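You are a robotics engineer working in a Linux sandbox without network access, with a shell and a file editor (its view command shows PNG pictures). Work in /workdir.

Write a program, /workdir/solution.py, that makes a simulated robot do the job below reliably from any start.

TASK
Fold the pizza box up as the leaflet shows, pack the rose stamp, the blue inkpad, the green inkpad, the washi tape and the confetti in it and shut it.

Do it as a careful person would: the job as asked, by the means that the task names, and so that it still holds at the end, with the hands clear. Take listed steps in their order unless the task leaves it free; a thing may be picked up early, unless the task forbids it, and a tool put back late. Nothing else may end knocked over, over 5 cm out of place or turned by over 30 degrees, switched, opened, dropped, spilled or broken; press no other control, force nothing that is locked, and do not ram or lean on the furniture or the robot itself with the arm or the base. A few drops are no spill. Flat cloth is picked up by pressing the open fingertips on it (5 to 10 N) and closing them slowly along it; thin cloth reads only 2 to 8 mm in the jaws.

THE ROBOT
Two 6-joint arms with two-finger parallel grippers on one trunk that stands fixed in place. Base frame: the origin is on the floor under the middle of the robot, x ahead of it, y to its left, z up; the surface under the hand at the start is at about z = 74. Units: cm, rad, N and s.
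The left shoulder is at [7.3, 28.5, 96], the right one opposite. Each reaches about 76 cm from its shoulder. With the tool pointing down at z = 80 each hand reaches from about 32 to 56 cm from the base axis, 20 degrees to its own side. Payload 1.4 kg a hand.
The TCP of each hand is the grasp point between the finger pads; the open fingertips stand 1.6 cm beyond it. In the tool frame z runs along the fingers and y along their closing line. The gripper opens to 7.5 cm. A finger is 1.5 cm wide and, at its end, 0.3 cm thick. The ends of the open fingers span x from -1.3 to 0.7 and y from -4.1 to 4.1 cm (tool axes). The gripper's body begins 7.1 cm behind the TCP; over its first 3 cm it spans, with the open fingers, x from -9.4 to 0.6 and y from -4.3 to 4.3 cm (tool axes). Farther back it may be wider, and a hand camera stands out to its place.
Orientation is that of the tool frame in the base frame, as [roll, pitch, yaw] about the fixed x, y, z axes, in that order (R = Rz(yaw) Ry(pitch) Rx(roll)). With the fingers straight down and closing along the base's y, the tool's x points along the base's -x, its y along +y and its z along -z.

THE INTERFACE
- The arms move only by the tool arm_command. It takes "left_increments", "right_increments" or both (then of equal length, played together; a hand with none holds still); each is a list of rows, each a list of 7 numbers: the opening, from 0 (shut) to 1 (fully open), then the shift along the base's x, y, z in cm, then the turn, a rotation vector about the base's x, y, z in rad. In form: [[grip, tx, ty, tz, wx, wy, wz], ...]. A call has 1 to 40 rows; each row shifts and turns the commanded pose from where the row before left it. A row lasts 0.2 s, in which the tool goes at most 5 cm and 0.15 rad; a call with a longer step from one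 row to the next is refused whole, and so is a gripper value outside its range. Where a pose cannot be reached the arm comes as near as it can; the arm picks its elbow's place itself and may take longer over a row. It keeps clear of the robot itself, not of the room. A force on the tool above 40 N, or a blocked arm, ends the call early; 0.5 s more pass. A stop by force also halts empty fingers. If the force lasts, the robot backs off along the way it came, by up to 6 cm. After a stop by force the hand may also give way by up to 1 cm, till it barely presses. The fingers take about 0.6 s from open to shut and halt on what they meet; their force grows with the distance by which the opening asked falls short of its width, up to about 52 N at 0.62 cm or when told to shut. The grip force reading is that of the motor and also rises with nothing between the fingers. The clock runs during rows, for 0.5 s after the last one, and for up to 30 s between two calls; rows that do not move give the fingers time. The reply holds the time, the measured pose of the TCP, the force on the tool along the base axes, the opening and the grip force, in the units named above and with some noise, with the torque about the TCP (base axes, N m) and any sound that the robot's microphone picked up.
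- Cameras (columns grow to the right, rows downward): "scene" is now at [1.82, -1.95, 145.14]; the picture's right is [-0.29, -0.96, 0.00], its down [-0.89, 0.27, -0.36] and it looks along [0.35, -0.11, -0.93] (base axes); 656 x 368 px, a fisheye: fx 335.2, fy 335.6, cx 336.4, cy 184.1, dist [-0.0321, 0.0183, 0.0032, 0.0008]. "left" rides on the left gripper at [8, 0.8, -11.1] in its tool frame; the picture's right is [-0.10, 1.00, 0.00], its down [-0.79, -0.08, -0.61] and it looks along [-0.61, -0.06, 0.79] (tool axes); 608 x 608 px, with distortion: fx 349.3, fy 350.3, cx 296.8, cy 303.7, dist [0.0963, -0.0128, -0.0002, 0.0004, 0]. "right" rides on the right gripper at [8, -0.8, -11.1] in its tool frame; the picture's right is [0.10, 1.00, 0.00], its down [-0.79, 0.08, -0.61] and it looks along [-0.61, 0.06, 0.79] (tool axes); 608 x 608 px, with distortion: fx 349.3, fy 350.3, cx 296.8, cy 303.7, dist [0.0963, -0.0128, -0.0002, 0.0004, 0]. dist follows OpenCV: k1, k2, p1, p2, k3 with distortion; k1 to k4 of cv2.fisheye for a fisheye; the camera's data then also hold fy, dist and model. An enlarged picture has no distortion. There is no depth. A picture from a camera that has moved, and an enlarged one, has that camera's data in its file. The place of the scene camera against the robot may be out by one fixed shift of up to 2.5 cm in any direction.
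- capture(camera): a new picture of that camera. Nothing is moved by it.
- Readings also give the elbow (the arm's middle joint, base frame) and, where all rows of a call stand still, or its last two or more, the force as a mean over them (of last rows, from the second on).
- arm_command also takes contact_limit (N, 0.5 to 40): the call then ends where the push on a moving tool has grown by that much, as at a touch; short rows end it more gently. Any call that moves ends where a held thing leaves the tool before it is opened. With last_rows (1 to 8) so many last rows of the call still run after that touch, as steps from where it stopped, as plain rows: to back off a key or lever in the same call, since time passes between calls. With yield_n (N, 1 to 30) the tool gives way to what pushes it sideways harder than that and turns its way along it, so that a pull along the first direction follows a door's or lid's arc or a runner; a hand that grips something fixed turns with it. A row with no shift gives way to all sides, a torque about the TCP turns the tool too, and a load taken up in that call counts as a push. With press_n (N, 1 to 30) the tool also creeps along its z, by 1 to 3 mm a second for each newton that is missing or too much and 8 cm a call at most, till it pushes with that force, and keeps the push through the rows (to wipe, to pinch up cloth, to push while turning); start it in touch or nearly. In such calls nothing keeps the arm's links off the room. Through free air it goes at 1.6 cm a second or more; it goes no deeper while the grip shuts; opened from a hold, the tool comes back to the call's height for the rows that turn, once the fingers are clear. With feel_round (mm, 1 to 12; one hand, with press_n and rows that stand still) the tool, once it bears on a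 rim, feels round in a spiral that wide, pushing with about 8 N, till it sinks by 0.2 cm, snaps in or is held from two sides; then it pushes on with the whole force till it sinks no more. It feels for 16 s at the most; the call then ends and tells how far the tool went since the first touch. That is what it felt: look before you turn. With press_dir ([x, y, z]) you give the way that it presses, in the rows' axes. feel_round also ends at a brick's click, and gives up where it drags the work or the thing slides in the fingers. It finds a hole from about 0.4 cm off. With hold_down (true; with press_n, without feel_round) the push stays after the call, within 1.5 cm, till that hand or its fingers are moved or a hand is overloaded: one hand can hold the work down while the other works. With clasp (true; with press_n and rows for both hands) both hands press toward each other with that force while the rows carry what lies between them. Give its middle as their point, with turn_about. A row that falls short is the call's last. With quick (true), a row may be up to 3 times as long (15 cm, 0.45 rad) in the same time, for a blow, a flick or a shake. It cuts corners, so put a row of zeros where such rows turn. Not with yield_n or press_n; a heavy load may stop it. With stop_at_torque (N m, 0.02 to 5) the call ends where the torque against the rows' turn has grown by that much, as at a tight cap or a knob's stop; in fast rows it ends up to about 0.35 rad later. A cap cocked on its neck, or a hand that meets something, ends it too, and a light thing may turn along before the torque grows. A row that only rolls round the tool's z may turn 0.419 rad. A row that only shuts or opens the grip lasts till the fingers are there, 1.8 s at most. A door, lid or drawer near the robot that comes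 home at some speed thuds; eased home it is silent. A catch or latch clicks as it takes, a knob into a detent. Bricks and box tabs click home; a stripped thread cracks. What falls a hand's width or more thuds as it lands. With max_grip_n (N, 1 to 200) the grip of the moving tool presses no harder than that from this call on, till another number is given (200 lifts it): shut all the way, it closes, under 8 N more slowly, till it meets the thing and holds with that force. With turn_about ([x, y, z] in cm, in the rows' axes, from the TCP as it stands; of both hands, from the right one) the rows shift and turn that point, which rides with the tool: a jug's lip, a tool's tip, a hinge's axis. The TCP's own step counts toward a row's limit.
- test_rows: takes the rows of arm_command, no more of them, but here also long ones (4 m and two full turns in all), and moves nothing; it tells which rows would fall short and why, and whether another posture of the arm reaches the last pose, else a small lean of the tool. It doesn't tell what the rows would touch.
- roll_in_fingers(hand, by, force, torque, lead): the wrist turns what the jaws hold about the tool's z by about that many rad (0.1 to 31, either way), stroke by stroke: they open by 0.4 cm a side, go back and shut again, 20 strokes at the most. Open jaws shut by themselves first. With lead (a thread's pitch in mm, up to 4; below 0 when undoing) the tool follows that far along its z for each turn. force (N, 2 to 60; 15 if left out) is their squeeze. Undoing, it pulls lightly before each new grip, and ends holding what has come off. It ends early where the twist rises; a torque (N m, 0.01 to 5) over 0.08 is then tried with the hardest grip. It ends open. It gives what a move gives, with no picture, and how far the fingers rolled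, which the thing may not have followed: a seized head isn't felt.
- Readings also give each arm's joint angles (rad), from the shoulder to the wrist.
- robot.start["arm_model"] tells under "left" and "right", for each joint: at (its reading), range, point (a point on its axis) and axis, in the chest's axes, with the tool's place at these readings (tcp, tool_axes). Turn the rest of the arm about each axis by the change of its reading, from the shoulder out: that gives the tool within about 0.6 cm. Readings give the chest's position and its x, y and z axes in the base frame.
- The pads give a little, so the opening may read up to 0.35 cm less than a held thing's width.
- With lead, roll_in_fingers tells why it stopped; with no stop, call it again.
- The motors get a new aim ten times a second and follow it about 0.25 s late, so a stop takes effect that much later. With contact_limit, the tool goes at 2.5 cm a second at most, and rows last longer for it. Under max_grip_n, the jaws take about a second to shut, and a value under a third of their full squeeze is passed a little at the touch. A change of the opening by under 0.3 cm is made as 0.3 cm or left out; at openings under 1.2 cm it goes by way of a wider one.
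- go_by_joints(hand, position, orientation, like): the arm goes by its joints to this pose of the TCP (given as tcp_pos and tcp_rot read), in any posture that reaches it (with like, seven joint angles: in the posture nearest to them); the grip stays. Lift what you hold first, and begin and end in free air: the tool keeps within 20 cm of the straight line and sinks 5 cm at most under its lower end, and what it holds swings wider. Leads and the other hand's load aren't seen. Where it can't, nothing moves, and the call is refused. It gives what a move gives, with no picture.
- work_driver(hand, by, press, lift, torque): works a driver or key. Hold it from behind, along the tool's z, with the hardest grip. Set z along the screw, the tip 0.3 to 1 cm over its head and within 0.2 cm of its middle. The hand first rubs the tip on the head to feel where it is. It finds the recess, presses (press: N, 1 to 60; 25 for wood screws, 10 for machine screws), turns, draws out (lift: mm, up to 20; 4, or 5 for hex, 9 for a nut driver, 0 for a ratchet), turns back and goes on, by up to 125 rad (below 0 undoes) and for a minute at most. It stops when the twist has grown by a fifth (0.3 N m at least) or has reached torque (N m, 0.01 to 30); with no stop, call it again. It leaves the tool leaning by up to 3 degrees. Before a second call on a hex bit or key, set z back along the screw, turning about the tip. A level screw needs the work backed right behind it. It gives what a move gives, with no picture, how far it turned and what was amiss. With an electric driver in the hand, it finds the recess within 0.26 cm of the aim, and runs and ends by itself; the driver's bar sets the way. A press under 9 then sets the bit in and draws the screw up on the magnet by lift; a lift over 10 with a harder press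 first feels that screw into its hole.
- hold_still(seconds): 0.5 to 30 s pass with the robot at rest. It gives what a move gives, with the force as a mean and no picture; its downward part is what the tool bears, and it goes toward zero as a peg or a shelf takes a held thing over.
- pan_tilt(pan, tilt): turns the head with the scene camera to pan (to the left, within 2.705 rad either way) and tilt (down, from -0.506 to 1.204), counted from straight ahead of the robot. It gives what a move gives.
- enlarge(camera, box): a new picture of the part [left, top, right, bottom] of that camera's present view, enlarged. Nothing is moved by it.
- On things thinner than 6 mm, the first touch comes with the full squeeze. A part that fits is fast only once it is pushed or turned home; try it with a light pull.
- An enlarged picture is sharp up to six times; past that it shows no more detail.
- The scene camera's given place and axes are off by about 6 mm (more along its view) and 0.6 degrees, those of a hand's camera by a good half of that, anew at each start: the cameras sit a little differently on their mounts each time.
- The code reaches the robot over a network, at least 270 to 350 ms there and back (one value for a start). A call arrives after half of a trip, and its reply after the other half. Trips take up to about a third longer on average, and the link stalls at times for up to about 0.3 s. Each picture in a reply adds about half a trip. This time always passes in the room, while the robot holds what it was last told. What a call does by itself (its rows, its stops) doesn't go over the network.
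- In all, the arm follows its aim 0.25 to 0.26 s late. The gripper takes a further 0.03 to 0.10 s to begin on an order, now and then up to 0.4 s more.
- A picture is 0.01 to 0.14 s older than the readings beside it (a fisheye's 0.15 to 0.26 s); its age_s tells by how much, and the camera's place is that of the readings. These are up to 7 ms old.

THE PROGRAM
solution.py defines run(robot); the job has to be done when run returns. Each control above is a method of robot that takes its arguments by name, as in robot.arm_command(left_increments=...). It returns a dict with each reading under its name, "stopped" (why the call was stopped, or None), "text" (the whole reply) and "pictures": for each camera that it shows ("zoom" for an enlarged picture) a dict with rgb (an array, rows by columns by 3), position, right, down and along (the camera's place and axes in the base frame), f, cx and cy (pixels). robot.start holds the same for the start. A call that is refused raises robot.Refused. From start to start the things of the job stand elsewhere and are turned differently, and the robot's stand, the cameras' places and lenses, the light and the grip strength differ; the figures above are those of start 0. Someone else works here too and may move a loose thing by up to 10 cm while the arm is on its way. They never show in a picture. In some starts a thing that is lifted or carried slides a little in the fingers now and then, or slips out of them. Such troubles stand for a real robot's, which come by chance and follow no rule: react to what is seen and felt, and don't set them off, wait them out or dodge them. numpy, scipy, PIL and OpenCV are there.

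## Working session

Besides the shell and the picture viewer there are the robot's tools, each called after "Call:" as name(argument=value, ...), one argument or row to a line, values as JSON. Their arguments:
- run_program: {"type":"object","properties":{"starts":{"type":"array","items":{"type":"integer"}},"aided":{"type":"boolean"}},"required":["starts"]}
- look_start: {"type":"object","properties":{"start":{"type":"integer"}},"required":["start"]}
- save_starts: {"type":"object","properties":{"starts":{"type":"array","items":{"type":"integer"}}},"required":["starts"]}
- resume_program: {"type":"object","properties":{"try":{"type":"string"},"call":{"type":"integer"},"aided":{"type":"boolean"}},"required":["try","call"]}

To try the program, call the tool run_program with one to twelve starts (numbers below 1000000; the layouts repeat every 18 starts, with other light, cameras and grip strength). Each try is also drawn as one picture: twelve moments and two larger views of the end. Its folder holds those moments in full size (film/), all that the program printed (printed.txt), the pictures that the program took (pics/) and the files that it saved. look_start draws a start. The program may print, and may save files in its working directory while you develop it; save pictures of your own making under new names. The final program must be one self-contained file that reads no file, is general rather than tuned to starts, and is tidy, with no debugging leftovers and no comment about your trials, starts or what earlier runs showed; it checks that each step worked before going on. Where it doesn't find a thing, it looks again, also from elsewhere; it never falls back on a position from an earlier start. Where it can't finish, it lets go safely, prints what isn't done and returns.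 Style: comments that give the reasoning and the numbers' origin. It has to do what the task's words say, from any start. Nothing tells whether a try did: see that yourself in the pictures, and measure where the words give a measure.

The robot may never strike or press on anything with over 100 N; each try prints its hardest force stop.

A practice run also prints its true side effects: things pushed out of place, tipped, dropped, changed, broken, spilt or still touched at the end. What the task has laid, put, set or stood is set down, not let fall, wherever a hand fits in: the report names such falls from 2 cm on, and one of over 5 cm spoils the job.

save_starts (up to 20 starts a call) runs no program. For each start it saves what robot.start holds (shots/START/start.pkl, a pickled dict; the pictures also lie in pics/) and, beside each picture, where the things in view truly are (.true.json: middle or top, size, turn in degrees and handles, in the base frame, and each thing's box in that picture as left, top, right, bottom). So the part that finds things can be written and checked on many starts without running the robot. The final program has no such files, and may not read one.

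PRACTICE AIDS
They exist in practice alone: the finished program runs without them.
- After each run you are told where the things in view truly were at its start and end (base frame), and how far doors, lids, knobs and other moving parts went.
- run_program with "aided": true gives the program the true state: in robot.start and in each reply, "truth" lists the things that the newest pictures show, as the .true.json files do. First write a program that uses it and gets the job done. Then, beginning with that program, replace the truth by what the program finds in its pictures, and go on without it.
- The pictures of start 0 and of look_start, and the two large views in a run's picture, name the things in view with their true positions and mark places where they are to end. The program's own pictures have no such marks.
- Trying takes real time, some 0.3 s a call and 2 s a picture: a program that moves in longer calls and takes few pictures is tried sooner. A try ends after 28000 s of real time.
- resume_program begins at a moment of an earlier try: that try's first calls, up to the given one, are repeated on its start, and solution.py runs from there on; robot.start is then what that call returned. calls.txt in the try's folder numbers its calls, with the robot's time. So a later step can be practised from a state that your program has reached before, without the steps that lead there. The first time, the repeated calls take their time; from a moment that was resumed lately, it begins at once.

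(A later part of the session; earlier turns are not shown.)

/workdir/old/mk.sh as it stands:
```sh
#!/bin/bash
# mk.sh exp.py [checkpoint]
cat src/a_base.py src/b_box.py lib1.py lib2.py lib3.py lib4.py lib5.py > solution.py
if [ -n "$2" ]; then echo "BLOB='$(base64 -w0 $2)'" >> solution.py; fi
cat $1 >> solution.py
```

```bash
cd /workdir && cut -c1-200 $(ls -d runs/*start109 | tail -1)/log.txt
```

```text
483/0 RESYNC left [0 0 0 0 0 0] [0 0 0 0 0 0] True |  
483/0 RESYNC right [0 0 0 0 0 0] [0 0 0 0 0 0] True |  
40 11 (6, -16.5) -73 33 -90 ease 0.20 margin 1.25
40 11 (6, -16.5) -73 33 -45 ease 0.19 margin 2.0
40 11 (6, -16.5) -73 41 -90 ease 0.17 margin -0.25
40 11 (6, -16.5) -73 41 -45 ease 0.11 margin 2.0
40 11 (6, -16.5) -90 33 -45 ease 0.13 margin 1.25
40 11 (6, -16.5) -90 41 -90 ease 0.17 margin 2.75
40 11 (6, -16.5) -90 41 -45 ease 0.10 margin 2.75
40 11 (6, -16.5) -107 41 -45 ease 0.13 margin 1.25
40 11 (2, -16.5) -73 33 -90 ease 0.08 margin 2.0
40 11 (2, -16.5) -73 41 -90 ease 0.13 margin 1.25
40 11 (2, -16.5) -73 49 -90 ease 0.09 margin 1.25
40 11 (2, -16.5) -90 41 -90 ease 0.09 margin 2.75
left variants [(0, 4, 0.5, 0.17), (8, 6, 1.25, 0.09), (14, 6, 5.0, 0.03)]
40 17 (6, -16.5) -73 33 -90 ease 0.20 margin 3.5
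40 17 (6, -16.5) -73 33 -45 ease 0.19 margin 2.75
40 17 (6, -16.5) -73 41 -90 ease 0.17 margin 2.75
40 17 (6, -16.5) -73 41 -45 ease 0.11 margin 2.75
40 17 (6, -16.5) -90 33 -45 ease 0.13 margin 1.25
40 17 (6, -16.5) -90 41 -90 ease 0.17 margin 5.0
40 17 (6, -16.5) -90 41 -45 ease 0.10 margin 3.5
40 17 (6, -16.5) -107 41 -45 ease 0.13 margin 2.0
40 17 (2, -16.5) -73 33 -90 ease 0.08 margin 2.0
40 17 (2, -16.5) -73 41 -90 ease 0.13 margin 4.25
40 17 (2, -16.5) -73 49 -90 ease 0.09 margin 3.5
40 17 (2, -16.5) -90 41 -90 ease 0.09 margin 3.5
left variants [(0, 4, 2.75, 0.34), (8, 6, 4.25, 0.25), (14, 6, 5.75, 0.18)]
```

```bash
cd /workdir && ls && cat mk.sh && wc -l src/*.py && cat src/e_arms.py
```

```text
ck0.pkl
dev0.py
devlib.py
ed.py
fake.py
fitc.py
fitc2.py
fitc3.py
fitc4.py
lib.py
mk.sh
mont.py
old
pics
rs.sh
runs
shots
sl.sh
sm.sh
solution.py
src
st_lift.py
start0
t1.py
t10.py
t11.py
t12.py
t13.py
t14.py
t15.py
t16.py
t17.py
t18.py
t19.py
t2.py
t20.py
t21.py
t3.py
t4.py
t5.py
t6.py
t7.py
t8.py
t9.py
unused.py
w
x1.py
x10.py
x11.py
x12.py
x13.py
x2.py
x3.py
x4.py
x5.py
x6.py
x7.py
x8.py
x9.py
#!/bin/bash
# mk.sh [dev files...]; without any, the plain program
if [ -n "$1" ]; then cat src/*.py devlib.py "$@" > solution.py
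else cat src/*.py | grep -v '^ *self\.note(\|# DEV$' > solution.py; fi
python -c "import ast;ast.parse(open('solution.py').read())"
   196 src/a_base.py
   123 src/b_box.py
   273 src/c_vision.py
   224 src/d_belief.py
   288 src/e_arms.py
   133 src/f_eyes.py
    72 src/g_section.py
   289 src/h_crease.py
   269 src/i_tray.py
   247 src/j_lid.py
   273 src/k_goods.py
    68 src/l_run.py
  2455 total
# ---------------------------------------------------------------- moving the arms

# Where the middle of the fingers' ends is to be, with the force (N) and moment (N cm) to give there.
Pose = namedtuple("Pose", "tip R gap force moment", defaults=(np.zeros(3), np.zeros(3)))
Posture = namedtuple("Posture", "q gap")

# The robot's own platform ends 16 cm ahead, 12 to 15 cm over the table; the arms stand on it.
BODY = np.vstack([corners((8, 12, 16), np.arange(-42, 43, 2), (86, 89)),
                  corners((6, 11), (-35, -30, -25, 25, 30, 35), (92, 96, 100))])
NOTHING = np.array([[0.0, 0.0, -100.0]])  # a point that is in no hand's way


def raised(pose, height):
    """The same pose, higher up and with no push."""
    return Pose(pose.tip + height * UP, pose.R, pose.gap)


def other(hand):
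    return HANDS[1 - HANDS.index(hand)]


def first_good(options, rating, enough):
    """The first option that rates well enough, or else the first that rates about as well as any."""
    tried = []
    for option in options:
        tried.append((rating(option), option))
        if tried[-1][0] > enough:
            break
    best = max(rate for rate, _ in tried)
    LAST_EASE[0] = best  # DEV
    return next(option for rate, option in tried if rate >= best - 0.025)


class Arms:
    """Moves the hands to true poses. The joints are springs, so a push is asked for by aiming past it."""

    STIFFNESS = np.array([80.0, 80.0, 80.0, 10.0, 10.0, 10.0])  # N m a rad, from pressing on the table
    FRICTION = np.array([2.3, 6.0, 3.5, 4.0, 4.0, 4.5]) * 1e-3  # rad that each joint trails its aim

    def __init__(self, robot):
        self.robot = robot
        self.chains = {hand: Chain(robot.start, hand) for hand in HANDS}
        self.belief = Belief(self.chains)
        self.clutter = np.empty((0, 3))  # points on the leaflet, the tray and all else on the table
        self.heard = ""
        self.carrying = False
        self.astray = set()  # hands whose commanded pose the robot has set anew
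        self.shy = 0.0  # cm more to keep from the robot itself, once it has cut a move short
        self.posture = {}
        self.read(robot.start)
        self.gap = {hand: min(OPEN, self.posture[hand].gap) for hand in HANDS}
        self.bias = {hand: np.zeros(6) for hand in HANDS}
        self.aim, self.sent, self.slip = {}, {}, {}
        self.start_over(HANDS)

    def read(self, reply):
        self.reply = reply
        for hand in HANDS:
            R = Rotation.from_euler("xyz", reply[hand + "_tcp_rot"]).as_matrix()
            q = self.chains[hand].inverse(np.array(reply[hand + "_tcp_pos"]) + TIP * R[:, 2], R)
            self.posture[hand] = Posture(q, reply[hand + "_finger_gap"])
        self.heard += "".join(line for line in reply["text"].splitlines() if line.startswith("heard"))

    def start_over(self, hands):
        """At the start and where a move is cut short, the commanded pose is about the measured one."""
        self.astray.update(hands)
        for hand in hands:
            self.aim[hand] = self.sent[hand] = self.posture[hand].q
            self.slip[hand] = np.zeros(6)

    def catch_up(self, hand):
        """Rows count from the commanded pose, which can't be read; after a stop under load it may be
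        centimetres from the one reckoned here. But at rest in free air a joint trails it by under 0.03 rad."""
        def trailing():
            return np.abs(self.sent[hand] - self.posture[hand].q).max() > 0.03

        if trailing():  # it may merely be still on its way
            self.read(self.robot.hold_still(seconds=0.5))
        if hand in self.astray or trailing():
            q = self.posture[hand].q
            self.note("RESYNC", hand, 1000 * (self.sent[hand] - q), 1000 * self.bias[hand], hand in self.astray)
            self.astray.discard(hand)
            self.aim[hand], self.sent[hand] = q, q + self.slip[hand] * self.FRICTION + self.bias[hand]

    def pose(self, hand):
        tip, R, _, _ = self.belief.arm(hand, self.posture[hand].q)
        return Pose(tip, R, self.gap[hand])

    def trim(self, hand):
        """With the hand at rest in free air, take out part of its lag; the rest is friction, which comes and goes."""
        self.catch_up(hand)
        self.bias[hand] = self.bias[hand] + 0.3 * (self.aim[hand] - self.posture[hand].q)

    def joints(self, hand, pose):
        """The joint angles to aim at for a true pose and push."""
        chain = self.chains[hand]
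        true = chain.inverse(pose.tip, pose.R)
        q = true - self.belief.joint_error(hand, true - self.belief.joint_error(hand, true))
        _, _, points, dirs = chain.forward(true)
        torque = (np.cross(dirs, pose.tip - points) @ pose.force + dirs @ pose.moment) / 100
        return q + torque * (1 / self.STIFFNESS + Belief.SAG)

    def ease(self, hand, poses, avoid=NOTHING):
        """How comfortably the hand takes all these poses: the least room (rad) in a joint's range, by
        its reading or its true angle, with 10 cm of space round the hand counting as one rad."""
        chain, least = self.chains[hand], np.inf
        for pose in poses:
            # The robot keeps the pose that is aimed at clear of itself, and takes the camera and
            # the forearm for about 6 cm in radius.
            q = self.joints(hand, pose)
            tip, R, joints, _ = chain.forward(q)
            own = min(clearance(tip, R, pose.gap, BODY) - 1, distance(tip + R @ (9, 0, -13.5), BODY) - 6,
                      distance(np.linspace(joints[2], joints[3], 8), avoid) - 6)
            near = self.clutter[np.abs(self.clutter - pose.tip).max(1) < 20]
            bulk = pose.tip + np.vstack(hand_parts(pose.gap)[2:]) @ pose.R.T
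            space = min(own - self.shy, clearance(*pose[:3], np.vstack([near, avoid])), bulk[:, 2].min() - TABLE)
            least = min(least, chain.room(q), chain.room(q + self.belief.joint_error(hand, q)), space / 10)
            if least < -0.3:
                break
        return least

    def would_meet(self, hand, pose, others):
        """Whether the robot would stop the other hand short of its poses while this one is in a pose. It keeps
        the elbows and wrists much farther apart than their size, so it is asked, with 1.5 cm to spare."""
        nearer = np.array([0, 1.5 + self.shy, 0]) * (1 if hand == "left" else -1)
        goals = {hand: [pose] * len(others), other(hand): [goal._replace(tip=goal.tip + nearer) for goal in others]}
        rows = {}
        for arm, poses in goals.items():
            first, *rest = [self.nearest(arm, goal) for goal in poses]
            qs = [*np.linspace(self.sent[arm], first, 6), *rest]
            rows[arm + "_increments"] = [[1.0, *self.increment(arm, *pair)] for pair in zip(qs, qs[1:])]
        text = self.robot.test_rows(**rows)["text"]
        self.note("meet?", hand, text[:150])
        return "other arm" in text

    def choose(self, hand, options, poses_for, avoid=NOTHING, enough=0.1, others=()):
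        """The first option whose poses the hand takes with ease, and whose last one leaves the other
        hand room for its own, if there is such an option."""
        avoid = np.vstack([avoid, *(hand_points(*pose[:3]) for pose in others)])
        ease = lru_cache(maxsize=None)(lambda option: self.ease(hand, poses_for(option), avoid))
        untested = list(options) if others else []
        while untested and ease(option := first_good(untested, ease, enough)) > 0:
            if not self.would_meet(hand, poses_for(option)[-1], others):
                return option
            untested.remove(option)
        return first_good(options, ease, enough)

    def between(self, hand, q0, q1, step):
        """Postures from q0 to q1 that keep a row to this many cm and under the 0.15 rad allowed."""
        count = 1
        while True:
            qs = q0 + (q1 - q0) * np.linspace(0, 1, count + 1)[:, None]
            poses = [self.chains[hand].forward(q)[:2] for q in qs]
            worst = max(max(np.linalg.norm(b[0] - a[0]) / step, np.linalg.norm(turn_of(b[1] @ a[1].T)) / 0.125)
                        for a, b in zip(poses, poses[1:]))
            if worst <= 1:
                return qs[1:]
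            count = max(count + 1, int(count * worst))

    def nearest(self, hand, pose):
        """The joint angles to aim at for a pose. Where the shoulder, elbow or wrist would pass
        its range, the hand leans about its tip, which so keeps its place."""
        chain, q = self.chains[hand], self.joints(hand, pose)
        low, high, axis = chain.low + 0.03, chain.high - 0.03, chain.forward(q)[3][1]
        for lean in sorted(np.arange(-25, 26) * 0.02, key=abs):
            leaned = self.joints(hand, pose._replace(R=turn(lean * axis) @ pose.R))
            if ((low <= leaned) & (leaned <= high))[1:4].all():
                return np.clip(leaned, low, high)
        return np.clip(q, low, high)

    def track(self, hand, poses, step, beyond=0.25):
        """Postures, one a row, through these poses, which may lie so many rad beyond a joint's range."""
        track = [Posture(self.aim[hand], self.gap[hand])]
        for pose in poses:
            if self.chains[hand].room(self.joints(hand, pose)) < -beyond:
                raise Trouble(f"the {hand} hand can't reach {np.round(pose.tip, 1)}")
            qs = self.between(hand, track[-1].q, self.nearest(hand, pose), step)
            track += map(Posture, qs, np.linspace(track[-1].gap, pose.gap, len(qs) + 1)[1:])
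        return track[1:]

    def increment(self, hand, q0, q1):
        """The TCP's shift and turn from one posture to another, as six numbers."""
        (tip0, R0, _, _), (tip, R, _, _) = map(self.chains[hand].forward, (q0, q1))
        return np.r_[tip - tip0 - TIP * (R[:, 2] - R0[:, 2]), turn_of(R @ R0.T)].tolist()

    def row(self, hand, posture):
        """The row that takes a hand on to a posture. Each joint is aimed ahead by its friction."""
        chain = self.chains[hand]
        self.slip[hand] = np.clip(self.slip[hand] + (posture.q - self.aim[hand]) / 0.005, -1, 1)
        q = np.clip(posture.q + self.slip[hand] * self.FRICTION + self.bias[hand], chain.low + 0.01, chain.high - 0.01)
        while True:
            step = self.increment(hand, self.sent[hand], q)
            if np.linalg.norm(step[:3]) < 4.95 and np.linalg.norm(step[3:]) < 0.149:
                break
            q = q + 0.1 * (self.sent[hand] - q)  # too long after a new trim or a stop; the next row catches up
        self.aim[hand], self.sent[hand], self.gap[hand] = posture.q, q, posture.gap
        return [float(np.clip(posture.gap / OPEN, 0, 1)), *step]

    def play(self, tracks, hold=0, squeeze=None):
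        """Run one track a hand, then stand for some rows.

        Card that slides along both pads makes the robot stop as if it had lost a load. Unless
        a hand does carry something, both go on from there."""
        count, done = max(map(len, tracks.values())) + hold, 0
        options = {} if squeeze is None else {"max_grip_n": squeeze}
        while done < count:
            batch = range(done, min(done + 40, count))
            rows = {hand + "_increments": [self.row(hand, track[min(i, len(track) - 1)]) for i in batch]
                    for hand, track in tracks.items()}
            try:
                self.read(self.robot.arm_command(**rows, **options))
            except self.robot.Refused as refusal:
                self.start_over(tracks)
                raise Trouble(str(refusal))
            done, stop = batch.stop, self.reply["stopped"]
            if stop:
                tracks = {hand: tracks.get(hand, [Posture(self.aim[hand], self.gap[hand])]) for hand in HANDS}
                self.start_over(HANDS)
                slid = re.search(r"row (\d+).*held thing left", stop)
                if self.carrying or not slid:
                    raise Trouble(stop)
                done, count = batch.start + int(slid[1]) - 1, count + 1
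            elif "out of reach" in self.reply["text"]:
                self.start_over(tracks)
                self.shy = min(self.shy + 1, 3)
                raise Trouble("a pose is out of reach")

    def move(self, hand, *poses, step=4.0, hold=0, squeeze=None, beyond=0.25):
        self.play({hand: self.track(hand, poses, step, beyond)}, hold, squeeze)

    def grip(self, hand, gap, squeeze, hold=4):
        """Work the jaws alone; they take about a second under a set squeeze."""
        self.play({hand: [Posture(self.aim[hand], gap)]}, hold, squeeze)
        return self.posture[hand].gap

    def route(self, hand, goal, things):
        """A track to a pose that keeps clear of these points, the table, the body and the other hand.

        It is the straight one in the joints if that will do, else one that rises or draws back
        first and comes down or in at the end. Nearness at either end can't be helped."""
        self.catch_up(hand)
        here = self.pose(hand)
        partner = self.pose(other(hand))
        points = np.vstack([things, BODY, hand_points(*partner[:3])])

        def space(tip, R, gap):
            return min(clearance(tip, R, gap, points), hand_points(tip, R, gap)[:, 2].min() - TABLE)

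        def ways(pose):
            return [[]] + [[Pose(pose.tip + length * way, pose.R, pose.gap)] for length in (4, 8, 13)
                           for way in (UP, -pose.R[:, 2])]

        ends = [(pose.tip, space(*pose[:3])) for pose in (here, goal)]
        vias = [a + b for a in ways(here) for b in ways(goal)]
        vias.sort(key=lambda via: sum(np.linalg.norm(b.tip - a.tip) for a, b in zip([here] + via, via + [goal])))
        home = self.lookout(hand, here.gap)
        vias += [a + [home] + b for a in ways(here)[3:] for b in ways(goal)[3:]]
        best = -np.inf, None
        for via in vias:
            if via and self.ease(hand, via) < 0:
                continue
            track = self.track(hand, via + [goal], 4.2)
            margin = np.inf
            for q, gap in track:
                tip, R, _, _ = self.belief.arm(hand, q)
                wanted = min(2.0, *(near - 0.3 + 0.15 * np.linalg.norm(tip - end) for end, near in ends))
                margin = min(margin, space(tip, R, gap) - wanted)
                if margin < best[0]:
                    break
            best = max(best, (margin, track), key=lambda pair: pair[0])
            if margin >= 0:
                break
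        if best[0] < -0.5: self.note("ROUTE", hand, best[0], [near for _, near in ends])  # DEV
        return best[1]

    @staticmethod
    def lookout(hand, gap):
        """A pose high up in front of the arm, from which everything else can be reached."""
        s = 1 if hand == "left" else -1
        return Pose(np.array([34.0, 26.0 * s, 99.0]), axes((0.35, 0, -1), (-1, 0, 0)), gap)

    @staticmethod
    def parking(hand):
        """A pose out to the side, where the arm hides nothing of the work from the head's camera."""
        s = 1 if hand == "left" else -1
        return Pose(np.array([24.0, 50.0 * s, 98.0]), axes((0.15, 0.15 * s, -1), (-0.7, -0.7 * s, 0)), OPEN)
```

```bash
cd /workdir && cat src/i_tray.py
```

```text
# ---------------------------------------------------------------- ears and front wall

class Folder(Creaser):
    """Turns the ears in and rolls the front wall over them. One hand pins the light box down meanwhile."""

    def pin(self, hand, spots, headings, force, others):
        """Press the shut fingers on one of these spots (u, v) of the flat card. The hand leans
        toward one of these headings (degrees from +u), clear of the other hand in its poses."""
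        def pose(spot, heading, lean, roll):
            away = turn((self.belief.place[2] + math.radians(heading)) * UP)[:, 0]
            R = axes(-cos(lean) * UP - sin(lean) * away, turn(math.radians(roll) * UP) @ away)
            return Pose(in_box(self.belief.place, *spot, CARD + 0.4 * sin(lean)), R, 0.0, -force * UP)

        options = [(spot, heading, lean, roll) for lean in (25, 33, 41) for spot in spots for heading in headings
                   for roll in (90, -90, 45, -45, 0)]
        card = self.belief.shape().points()
        walls = card[card[:, 2] > TABLE + 2]
        option = self.choose(hand, options, lambda o: [raised(pose(*o), 7), pose(*o)], walls, 0.22, others)
        self.note("pin", option, LAST_EASE[0])
        self.hover(hand, lambda: raised(pose(*option), 7))
        self.land(hand, pose(*option))
        return pose(*option)

    def turn_ear(self, name, top):
        """Pinch an ear from above and roll the wrist, which folds it nearly flat onto its side wall."""
        su, sv = (-1 if name[-1] == "L" else 1), (-1 if name[-2] == "F" else 1)
        start = max(self.belief.angle(name), 0)

        def pose(angle, side, gap=0.0, ahead=0.0):
            def run(angle):
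                return turn(self.belief.place[2] * UP) @ (-su * sin(angle), sv * cos(angle), 0)

            # 1.4 cm of the fingers hold it; their slanted side needs more room at the crease.
            tip = in_box(self.belief.place, su * 8.13, sv * 6.78, 3.7) + (4.3 + 0.3 * side) * run(angle)
            return Pose(tip, axes(-UP, side * run(angle + ahead)), gap)

        def strokes(side, ahead):
            return [pose(start, side, 6, ahead)] + [pose(angle, side) for angle in np.linspace(start + ahead, top, 6)]

        # Where the wrist's range is short, the jaws come down already turned a little.
        side, ahead = self.choose("left", [(s, a) for a in (0, 12, 24) for s in (-1, 1)], lambda o: strokes(*o))
        self.note("ear", name, side, ahead, LAST_EASE[0])
        spots = [(0, -15)] if sv > 0 else [(-6 * su, -16.5), (-3 * su, -16.5)]
        headings = (-90, -110, -70) if sv > 0 else (-73, -55, -90) if su < 0 else (-143, -160, -125)
        way = strokes(side, ahead)
        pinned = self.pin("right", spots, headings, 12, [raised(way[0], 6), *way, raised(pose(90, side, 3.5), 7)])
        self.hover("left", lambda: raised(pose(start, side, 6, ahead), 6))
        start = max(self.belief.angle(name), 0)
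        self.move("left", raised(pose(start, side, 6, ahead), 3), pose(start, side, 6, ahead), step=2)
        self.move("left", pose(start + ahead, side), hold=2)
        self.belief.expect(name, start, 10)
        self.note("pinch ear", self.posture["left"].gap, self.pose("left").tip - pose(start + ahead, side).tip)
        if not 0.07 < self.grip("left", 0, 40) < 0.7:
            raise Trouble("the jaws missed the ear")
        self.note("pinched ear", self.posture["left"].gap)
        self.belief.expect(name, 90, 15)
        self.move("left", *[pose(angle, side)._replace(moment=su * sv * (10 + angle / 8) * UP)
                            for angle in np.linspace(start + ahead + 10, top, 9)], hold=1)
        self.note("rolled")
        self.move("left", *[pose(angle, side) for angle in np.linspace(top - 10, 90, 4)])
        self.move("left", pose(90, side, 3.5), hold=2)
        self.move("left", raised(pose(90, side, 3.5), 7))
        self.belief.expect(name, 89, 6)
        self.belief.loosen(0.5, 2)
        self.park("left")
        self.take_off("right", pinned)

    def fold_ear(self, name):
        """Folded to 168 degrees, an ear springs back to about a right angle."""
        for tries in range(5):
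            if self.belief.angle(name) > 78:
                return
            try:
                self.settle()
                self.turn_ear(name, 168 + min(tries, 2))
            except Trouble as trouble:
                self.recover(trouble)
            self.inspect()
        raise GiveUp(f"the {name} doesn't stay in")

    @staticmethod
    def on_front(wall, roll, far):
        """In the front's section: a point this far along the outer face of the inner wall, when the
        front wall is up by one angle and the two creases of its top have rolled by another."""
        return along_panels((5.17, wall), (0.58, roll / 2), (far, roll / 2), off=-CARD / 2)

    def front_style(self, strokes):
        """The right hand's lean for some strokes at the front, and its poses in them."""
        style = self.choose("right", [(1, lean) for lean in (0, 10, 20, 28, 35)],
                            lambda style: strokes(Section(self.belief.place, "front", *style)), enough=0.2)
        self.note("front", style, LAST_EASE[0])
        return style, strokes(Section(self.belief.place, "front", *style))

    def lift_front(self):
        """Raise the 11 cm long front. It is too wide to be spanned, so one finger pushes against
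        its cut edge and lifts that by friction. A first short lift leaves the edge off the table,
        where the pad takes a better hold."""
        def at_edge(cut, wall, roll, depth, tilt, push):
            x, z = self.on_front(wall, roll, 5.09) - depth * ray(max(90 + tilt, wall + roll))
            return cut.jaws(tilt, 3, outer=(x, max(z, 0.05)), on_outer=(push, 0))

        def on_table(x, push):
            return cut.jaws(-8, 3, outer=(x, 0.05), on_outer=(push, -3))

        def engage():
            self.move("right", on_table(-12, 0), on_table(-10.84, 7), step=0.7, hold=1)
            off = cut.fingers(self.pose("right"), 3)[1][0] + 10.84
            self.note("edge", off)
            if abs(off) > 1.3:
                raise Trouble("the finger didn't catch the front's edge")
            cut.origin += off * cut.plane[0]

        def strokes(cut):
            return [at_edge(cut, *stage) for stage in (
                (1, 4, 0, -8, 4), (8, 18, 0.2, -6, 4), (20, 26, 0.2, -8, 3), (40, 28, 0.6, -18, 1.5),
                (60, 28, 0.9, -28, 1.5), (78, 28, 1.0, -35, 1.5))]

        style, sweep = self.front_style(strokes)
        pinned = self.pin("left", [(-2.5, 0.8), (-2.5, -0.5)], (90, 105, 75), 20, sweep)
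        self.hover("right", lambda: Section(self.belief.place, "front", *style).jaws(-8, 3, outer=(-12.3, 6)))
        cut = Section(self.belief.place, "front", *style)
        self.land("right", cut.jaws(-8, 3, outer=(-12.3, 0), on_outer=(0, -4)))
        engage()
        self.move("right", *[at_edge(cut, *stage) for stage in ((1, 2, 0, -8, 4), (5, 8, 0, -6, 4), (1, 2, 0, -8, 3))],
                  step=0.6)
        self.move("right", cut.jaws(-8, 3, outer=(-12.3, 0.5)), step=1.5)
        engage()
        self.belief.expect("front", 30, 14)
        self.belief.expect("top", 5, 6)
        self.move("right", *strokes(cut), step=1)
        self.note("front up")
        self.move("right", at_edge(cut, 50, 22, 0.7, -30, 0), at_edge(cut, 30, 10, 0.5, -35, 0),
                  cut.jaws(-40, 3, outer=(-13, 8)))
        self.belief.loosen(0.5, 2)
        self.park("right")
        self.take_off("left", pinned)

    def wrench(self, cut, wall, roll, stand_off=0.0):
        """The upper finger pushes the inner wall on, 1 cm from its edge, while the lower one backs the
        front wall. With the upper one standing off, the lower one pushes that wall itself.
        The hand lies no flatter than 30 degrees, or it would meet the table."""
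        push = np.interp(wall + roll, (50, 100, 130), (0, 1, 3)) * face(wall + roll) * (stand_off == 0)
        upper = self.on_front(wall, roll, 4.1) - stand_off * face(wall + roll)
        behind = 0.1 if stand_off else np.interp(roll, (125, 150), (0.7, 0.3))
        lower = along_panels((np.interp(roll, (75, 100, 150), (3.8, 3.6, 2.0)), wall), off=-behind)
        x, z = upper - lower
        tilt = -min(math.degrees(math.atan2(z, x)), 60)
        across = face(90 + tilt)
        upper = upper - 0.3 * across * max(0, across @ face(wall + roll))
        return cut.jaws(tilt, np.clip(across @ (upper - lower), 1, WIDE), inner=upper, on_inner=push)

    FRONT_WAY = ((26, 0), (40, 10), (55, 15), (70, 18), (85, 22), (86, 55), (86, 75), (86, 100), (86, 125), (87, 150))

    def hold_side(self, others):
        """The left hand holds the near side wall upright and presses it on the table. That steadies
        the box, and gives the front wall something to stop against."""
        def strokes(cut, depth):
            return [self.astride(cut, 90, 0, CARD, depth, shut=True)]

        styles = [(1, lean, shift, -12) for lean in (12, 24, 33) for shift in (2, 3.2)]
        cut, depth, _ = self.take_edge("sideL", strokes, styles, others)
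        upright, = strokes(cut, depth)
        self.move("left", upright, hold=2)
        self.belief.expect("sideL", 90, 3)
        self.see("left")
        self.move("left", upright._replace(force=-12 * UP), hold=1)
        return cut, 0, depth

    def roll_front(self, press):
        """Stand the front wall up, roll the inner wall over the ears and lock it in the bottom."""
        belief = self.belief

        def strokes(cut):
            return [self.wrench(cut, *stage) for stage in self.FRONT_WAY[1::2]] + [
                cut.jaws(6, 2, inner=(0.7, 1.4), on_inner=(-5, 0))]

        def cut():
            return Section(belief.place, "front", *style)

        def state():
            return belief.angle("front"), np.clip(belief.angle("top") + belief.angle("inner"), 0, 150)

        def ready():
            pose = self.wrench(cut(), *state(), stand_off=1.0)
            return pose._replace(tip=pose.tip - 4 * pose.R[:, 2])

        style, sweep = self.front_style(strokes)
        held = self.hold_side(sweep)
        self.hover("right", ready)
        wall, roll = state()
        way = [(max(w, wall), max(r, roll)) for w, r in self.FRONT_WAY if r > roll or w > wall]
        if roll > 45:  # pressed on now, the inner wall would drag the ears along and come down on them
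            way = [(w, roll, 1.0) for w in (65, 80, 93) if w > wall] + [(w, r) for w, r in way if r > roll]
        for name, angle in (("front", 62), ("top", 50), ("inner", 50)):
            belief.expect(name, angle, 18)
        self.move("right", *[self.wrench(cut(), *stage) for stage in [(wall, roll, 1.0)] + way], step=1.1)
        for more in range(4):
            self.lock_front(cut(), press + more)
            if "click" in self.heard:
                break
            self.move("right", *[self.wrench(cut(), *stage) for stage in self.FRONT_WAY[-3:]], step=1.1)
        # The jaws leave wide open, or a wall that springs back would wedge in them and be dragged along.
        self.move("right", self.saddle(cut(), 0), *[cut().jaws(-45, 5.5, inner=p) for p in ((0.5, 7.5), (-5, 9))],
                  step=2.5)
        self.release(*held)

    def lock_front(self, cut, press):
        """Squeeze the inner wall upright, let its tabs sink into their slots and press them home."""
        log = lambda what: self.note(what, self.posture["right"].gap, cut.fingers(self.pose("right"), self.posture["right"].gap), self.reply["right_contact_force"], self.heard)  # DEV
        # The tabs have to be scraped along the bottom, which takes a hard squeeze low down.
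        log("rolled")  # DEV
        self.move("right", cut.span((2.3, 1.4), (-0.3, 1.4), on_inner=(-2, -press)), step=1, hold=2, squeeze=45)
        log("low")  # DEV
        self.move("right", cut.jaws(2, 0.74, inner=(0.66, 1.4), shut=True), hold=5)
        log("shut")  # DEV
        if not 0.55 < self.posture["right"].gap < 0.95:  # the double wall is 0.74 cm thick
            raise Trouble("the inner wall doesn't go down")
        # The squeeze holds the tabs up, and let go at once they would skid out over the slots' rim.
        # So the inner finger goes on leaning on the wall, and strokes it downward, as the jaws open.
        finger, _ = cut.fingers(self.pose("right"), 0.72)
        leaning = cut.jaws(3, 1.4, inner=finger, on_inner=(-4.5, -5))
        self.move("right", leaning._replace(gap=0), hold=1)
        self.move("right", leaning, hold=5)
        log("leaning")  # DEV
        self.move("right", cut.jaws(7, 1.4, inner=finger, on_inner=(-8, -9), on_outer=(3, 0)), step=0.3, hold=2)
        log("stroked")  # DEV
        self.move("right", cut.jaws(2, 1.4, inner=finger), cut.jaws(2, 2.4, inner=finger + (0.8, -0.3)),
                  cut.jaws(-10, 2.4, inner=(1.4, 4.2)), raised(self.saddle(cut, 0), 0.7), step=1.5, squeeze=40)
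        log("off")  # DEV
        for force in (4, 7, 10):
            if self.heard.count("click") < 2:
                self.move("right", self.saddle(cut, force), step=0.5, hold=2)
                log(f"press {force}")  # DEV
        self.move("right", self.saddle(cut, 0), raised(self.saddle(cut, 0), 0.7), step=1)

    @staticmethod
    def saddle(cut, force):
        """The tilted, slightly open jaws sit on the front wall's top like a V and press it down."""
        return cut.jaws(-40, 2.2, inner=(1.1, 4.8), on_inner=(0, -force))

    LOCKED = {"front": 89.5, "top": 84, "inner": 96, "earFL": 89.5, "earFR": 89.5, "sideL": 89, "sideR": 89}

    def fold_front(self):
        """Work on the front till the tabs have clicked and the wall is seen to stand by itself."""
        belief = self.belief
        for tries in range(10):
            self.note("front is", belief.angles[1:4], self.heard)
            try:
                if belief.angle("front") < 72:
                    self.heard = ""
                    self.settle()
                if belief.angle("front") < 22:
                    self.lift_front()
                else:
                    self.roll_front(4 + min(tries, 5))
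            except Trouble as trouble:
                self.recover(trouble)
            if "click" in self.heard:
                for name, angle in self.LOCKED.items():
                    belief.expect(name, angle, 2)
            self.inspect()
            if belief.angle("front") >= 72 and "click" in self.heard:  # unlocked, it springs back to under 60
                return belief.fix(self.LOCKED)
            if belief.angle("front") >= 84:  # the inner wall stands on its tabs, short of the slots
                belief.expect("top", 72, 2)
                belief.expect("inner", 104, 2)
        raise GiveUp("the front wall doesn't lock")
```

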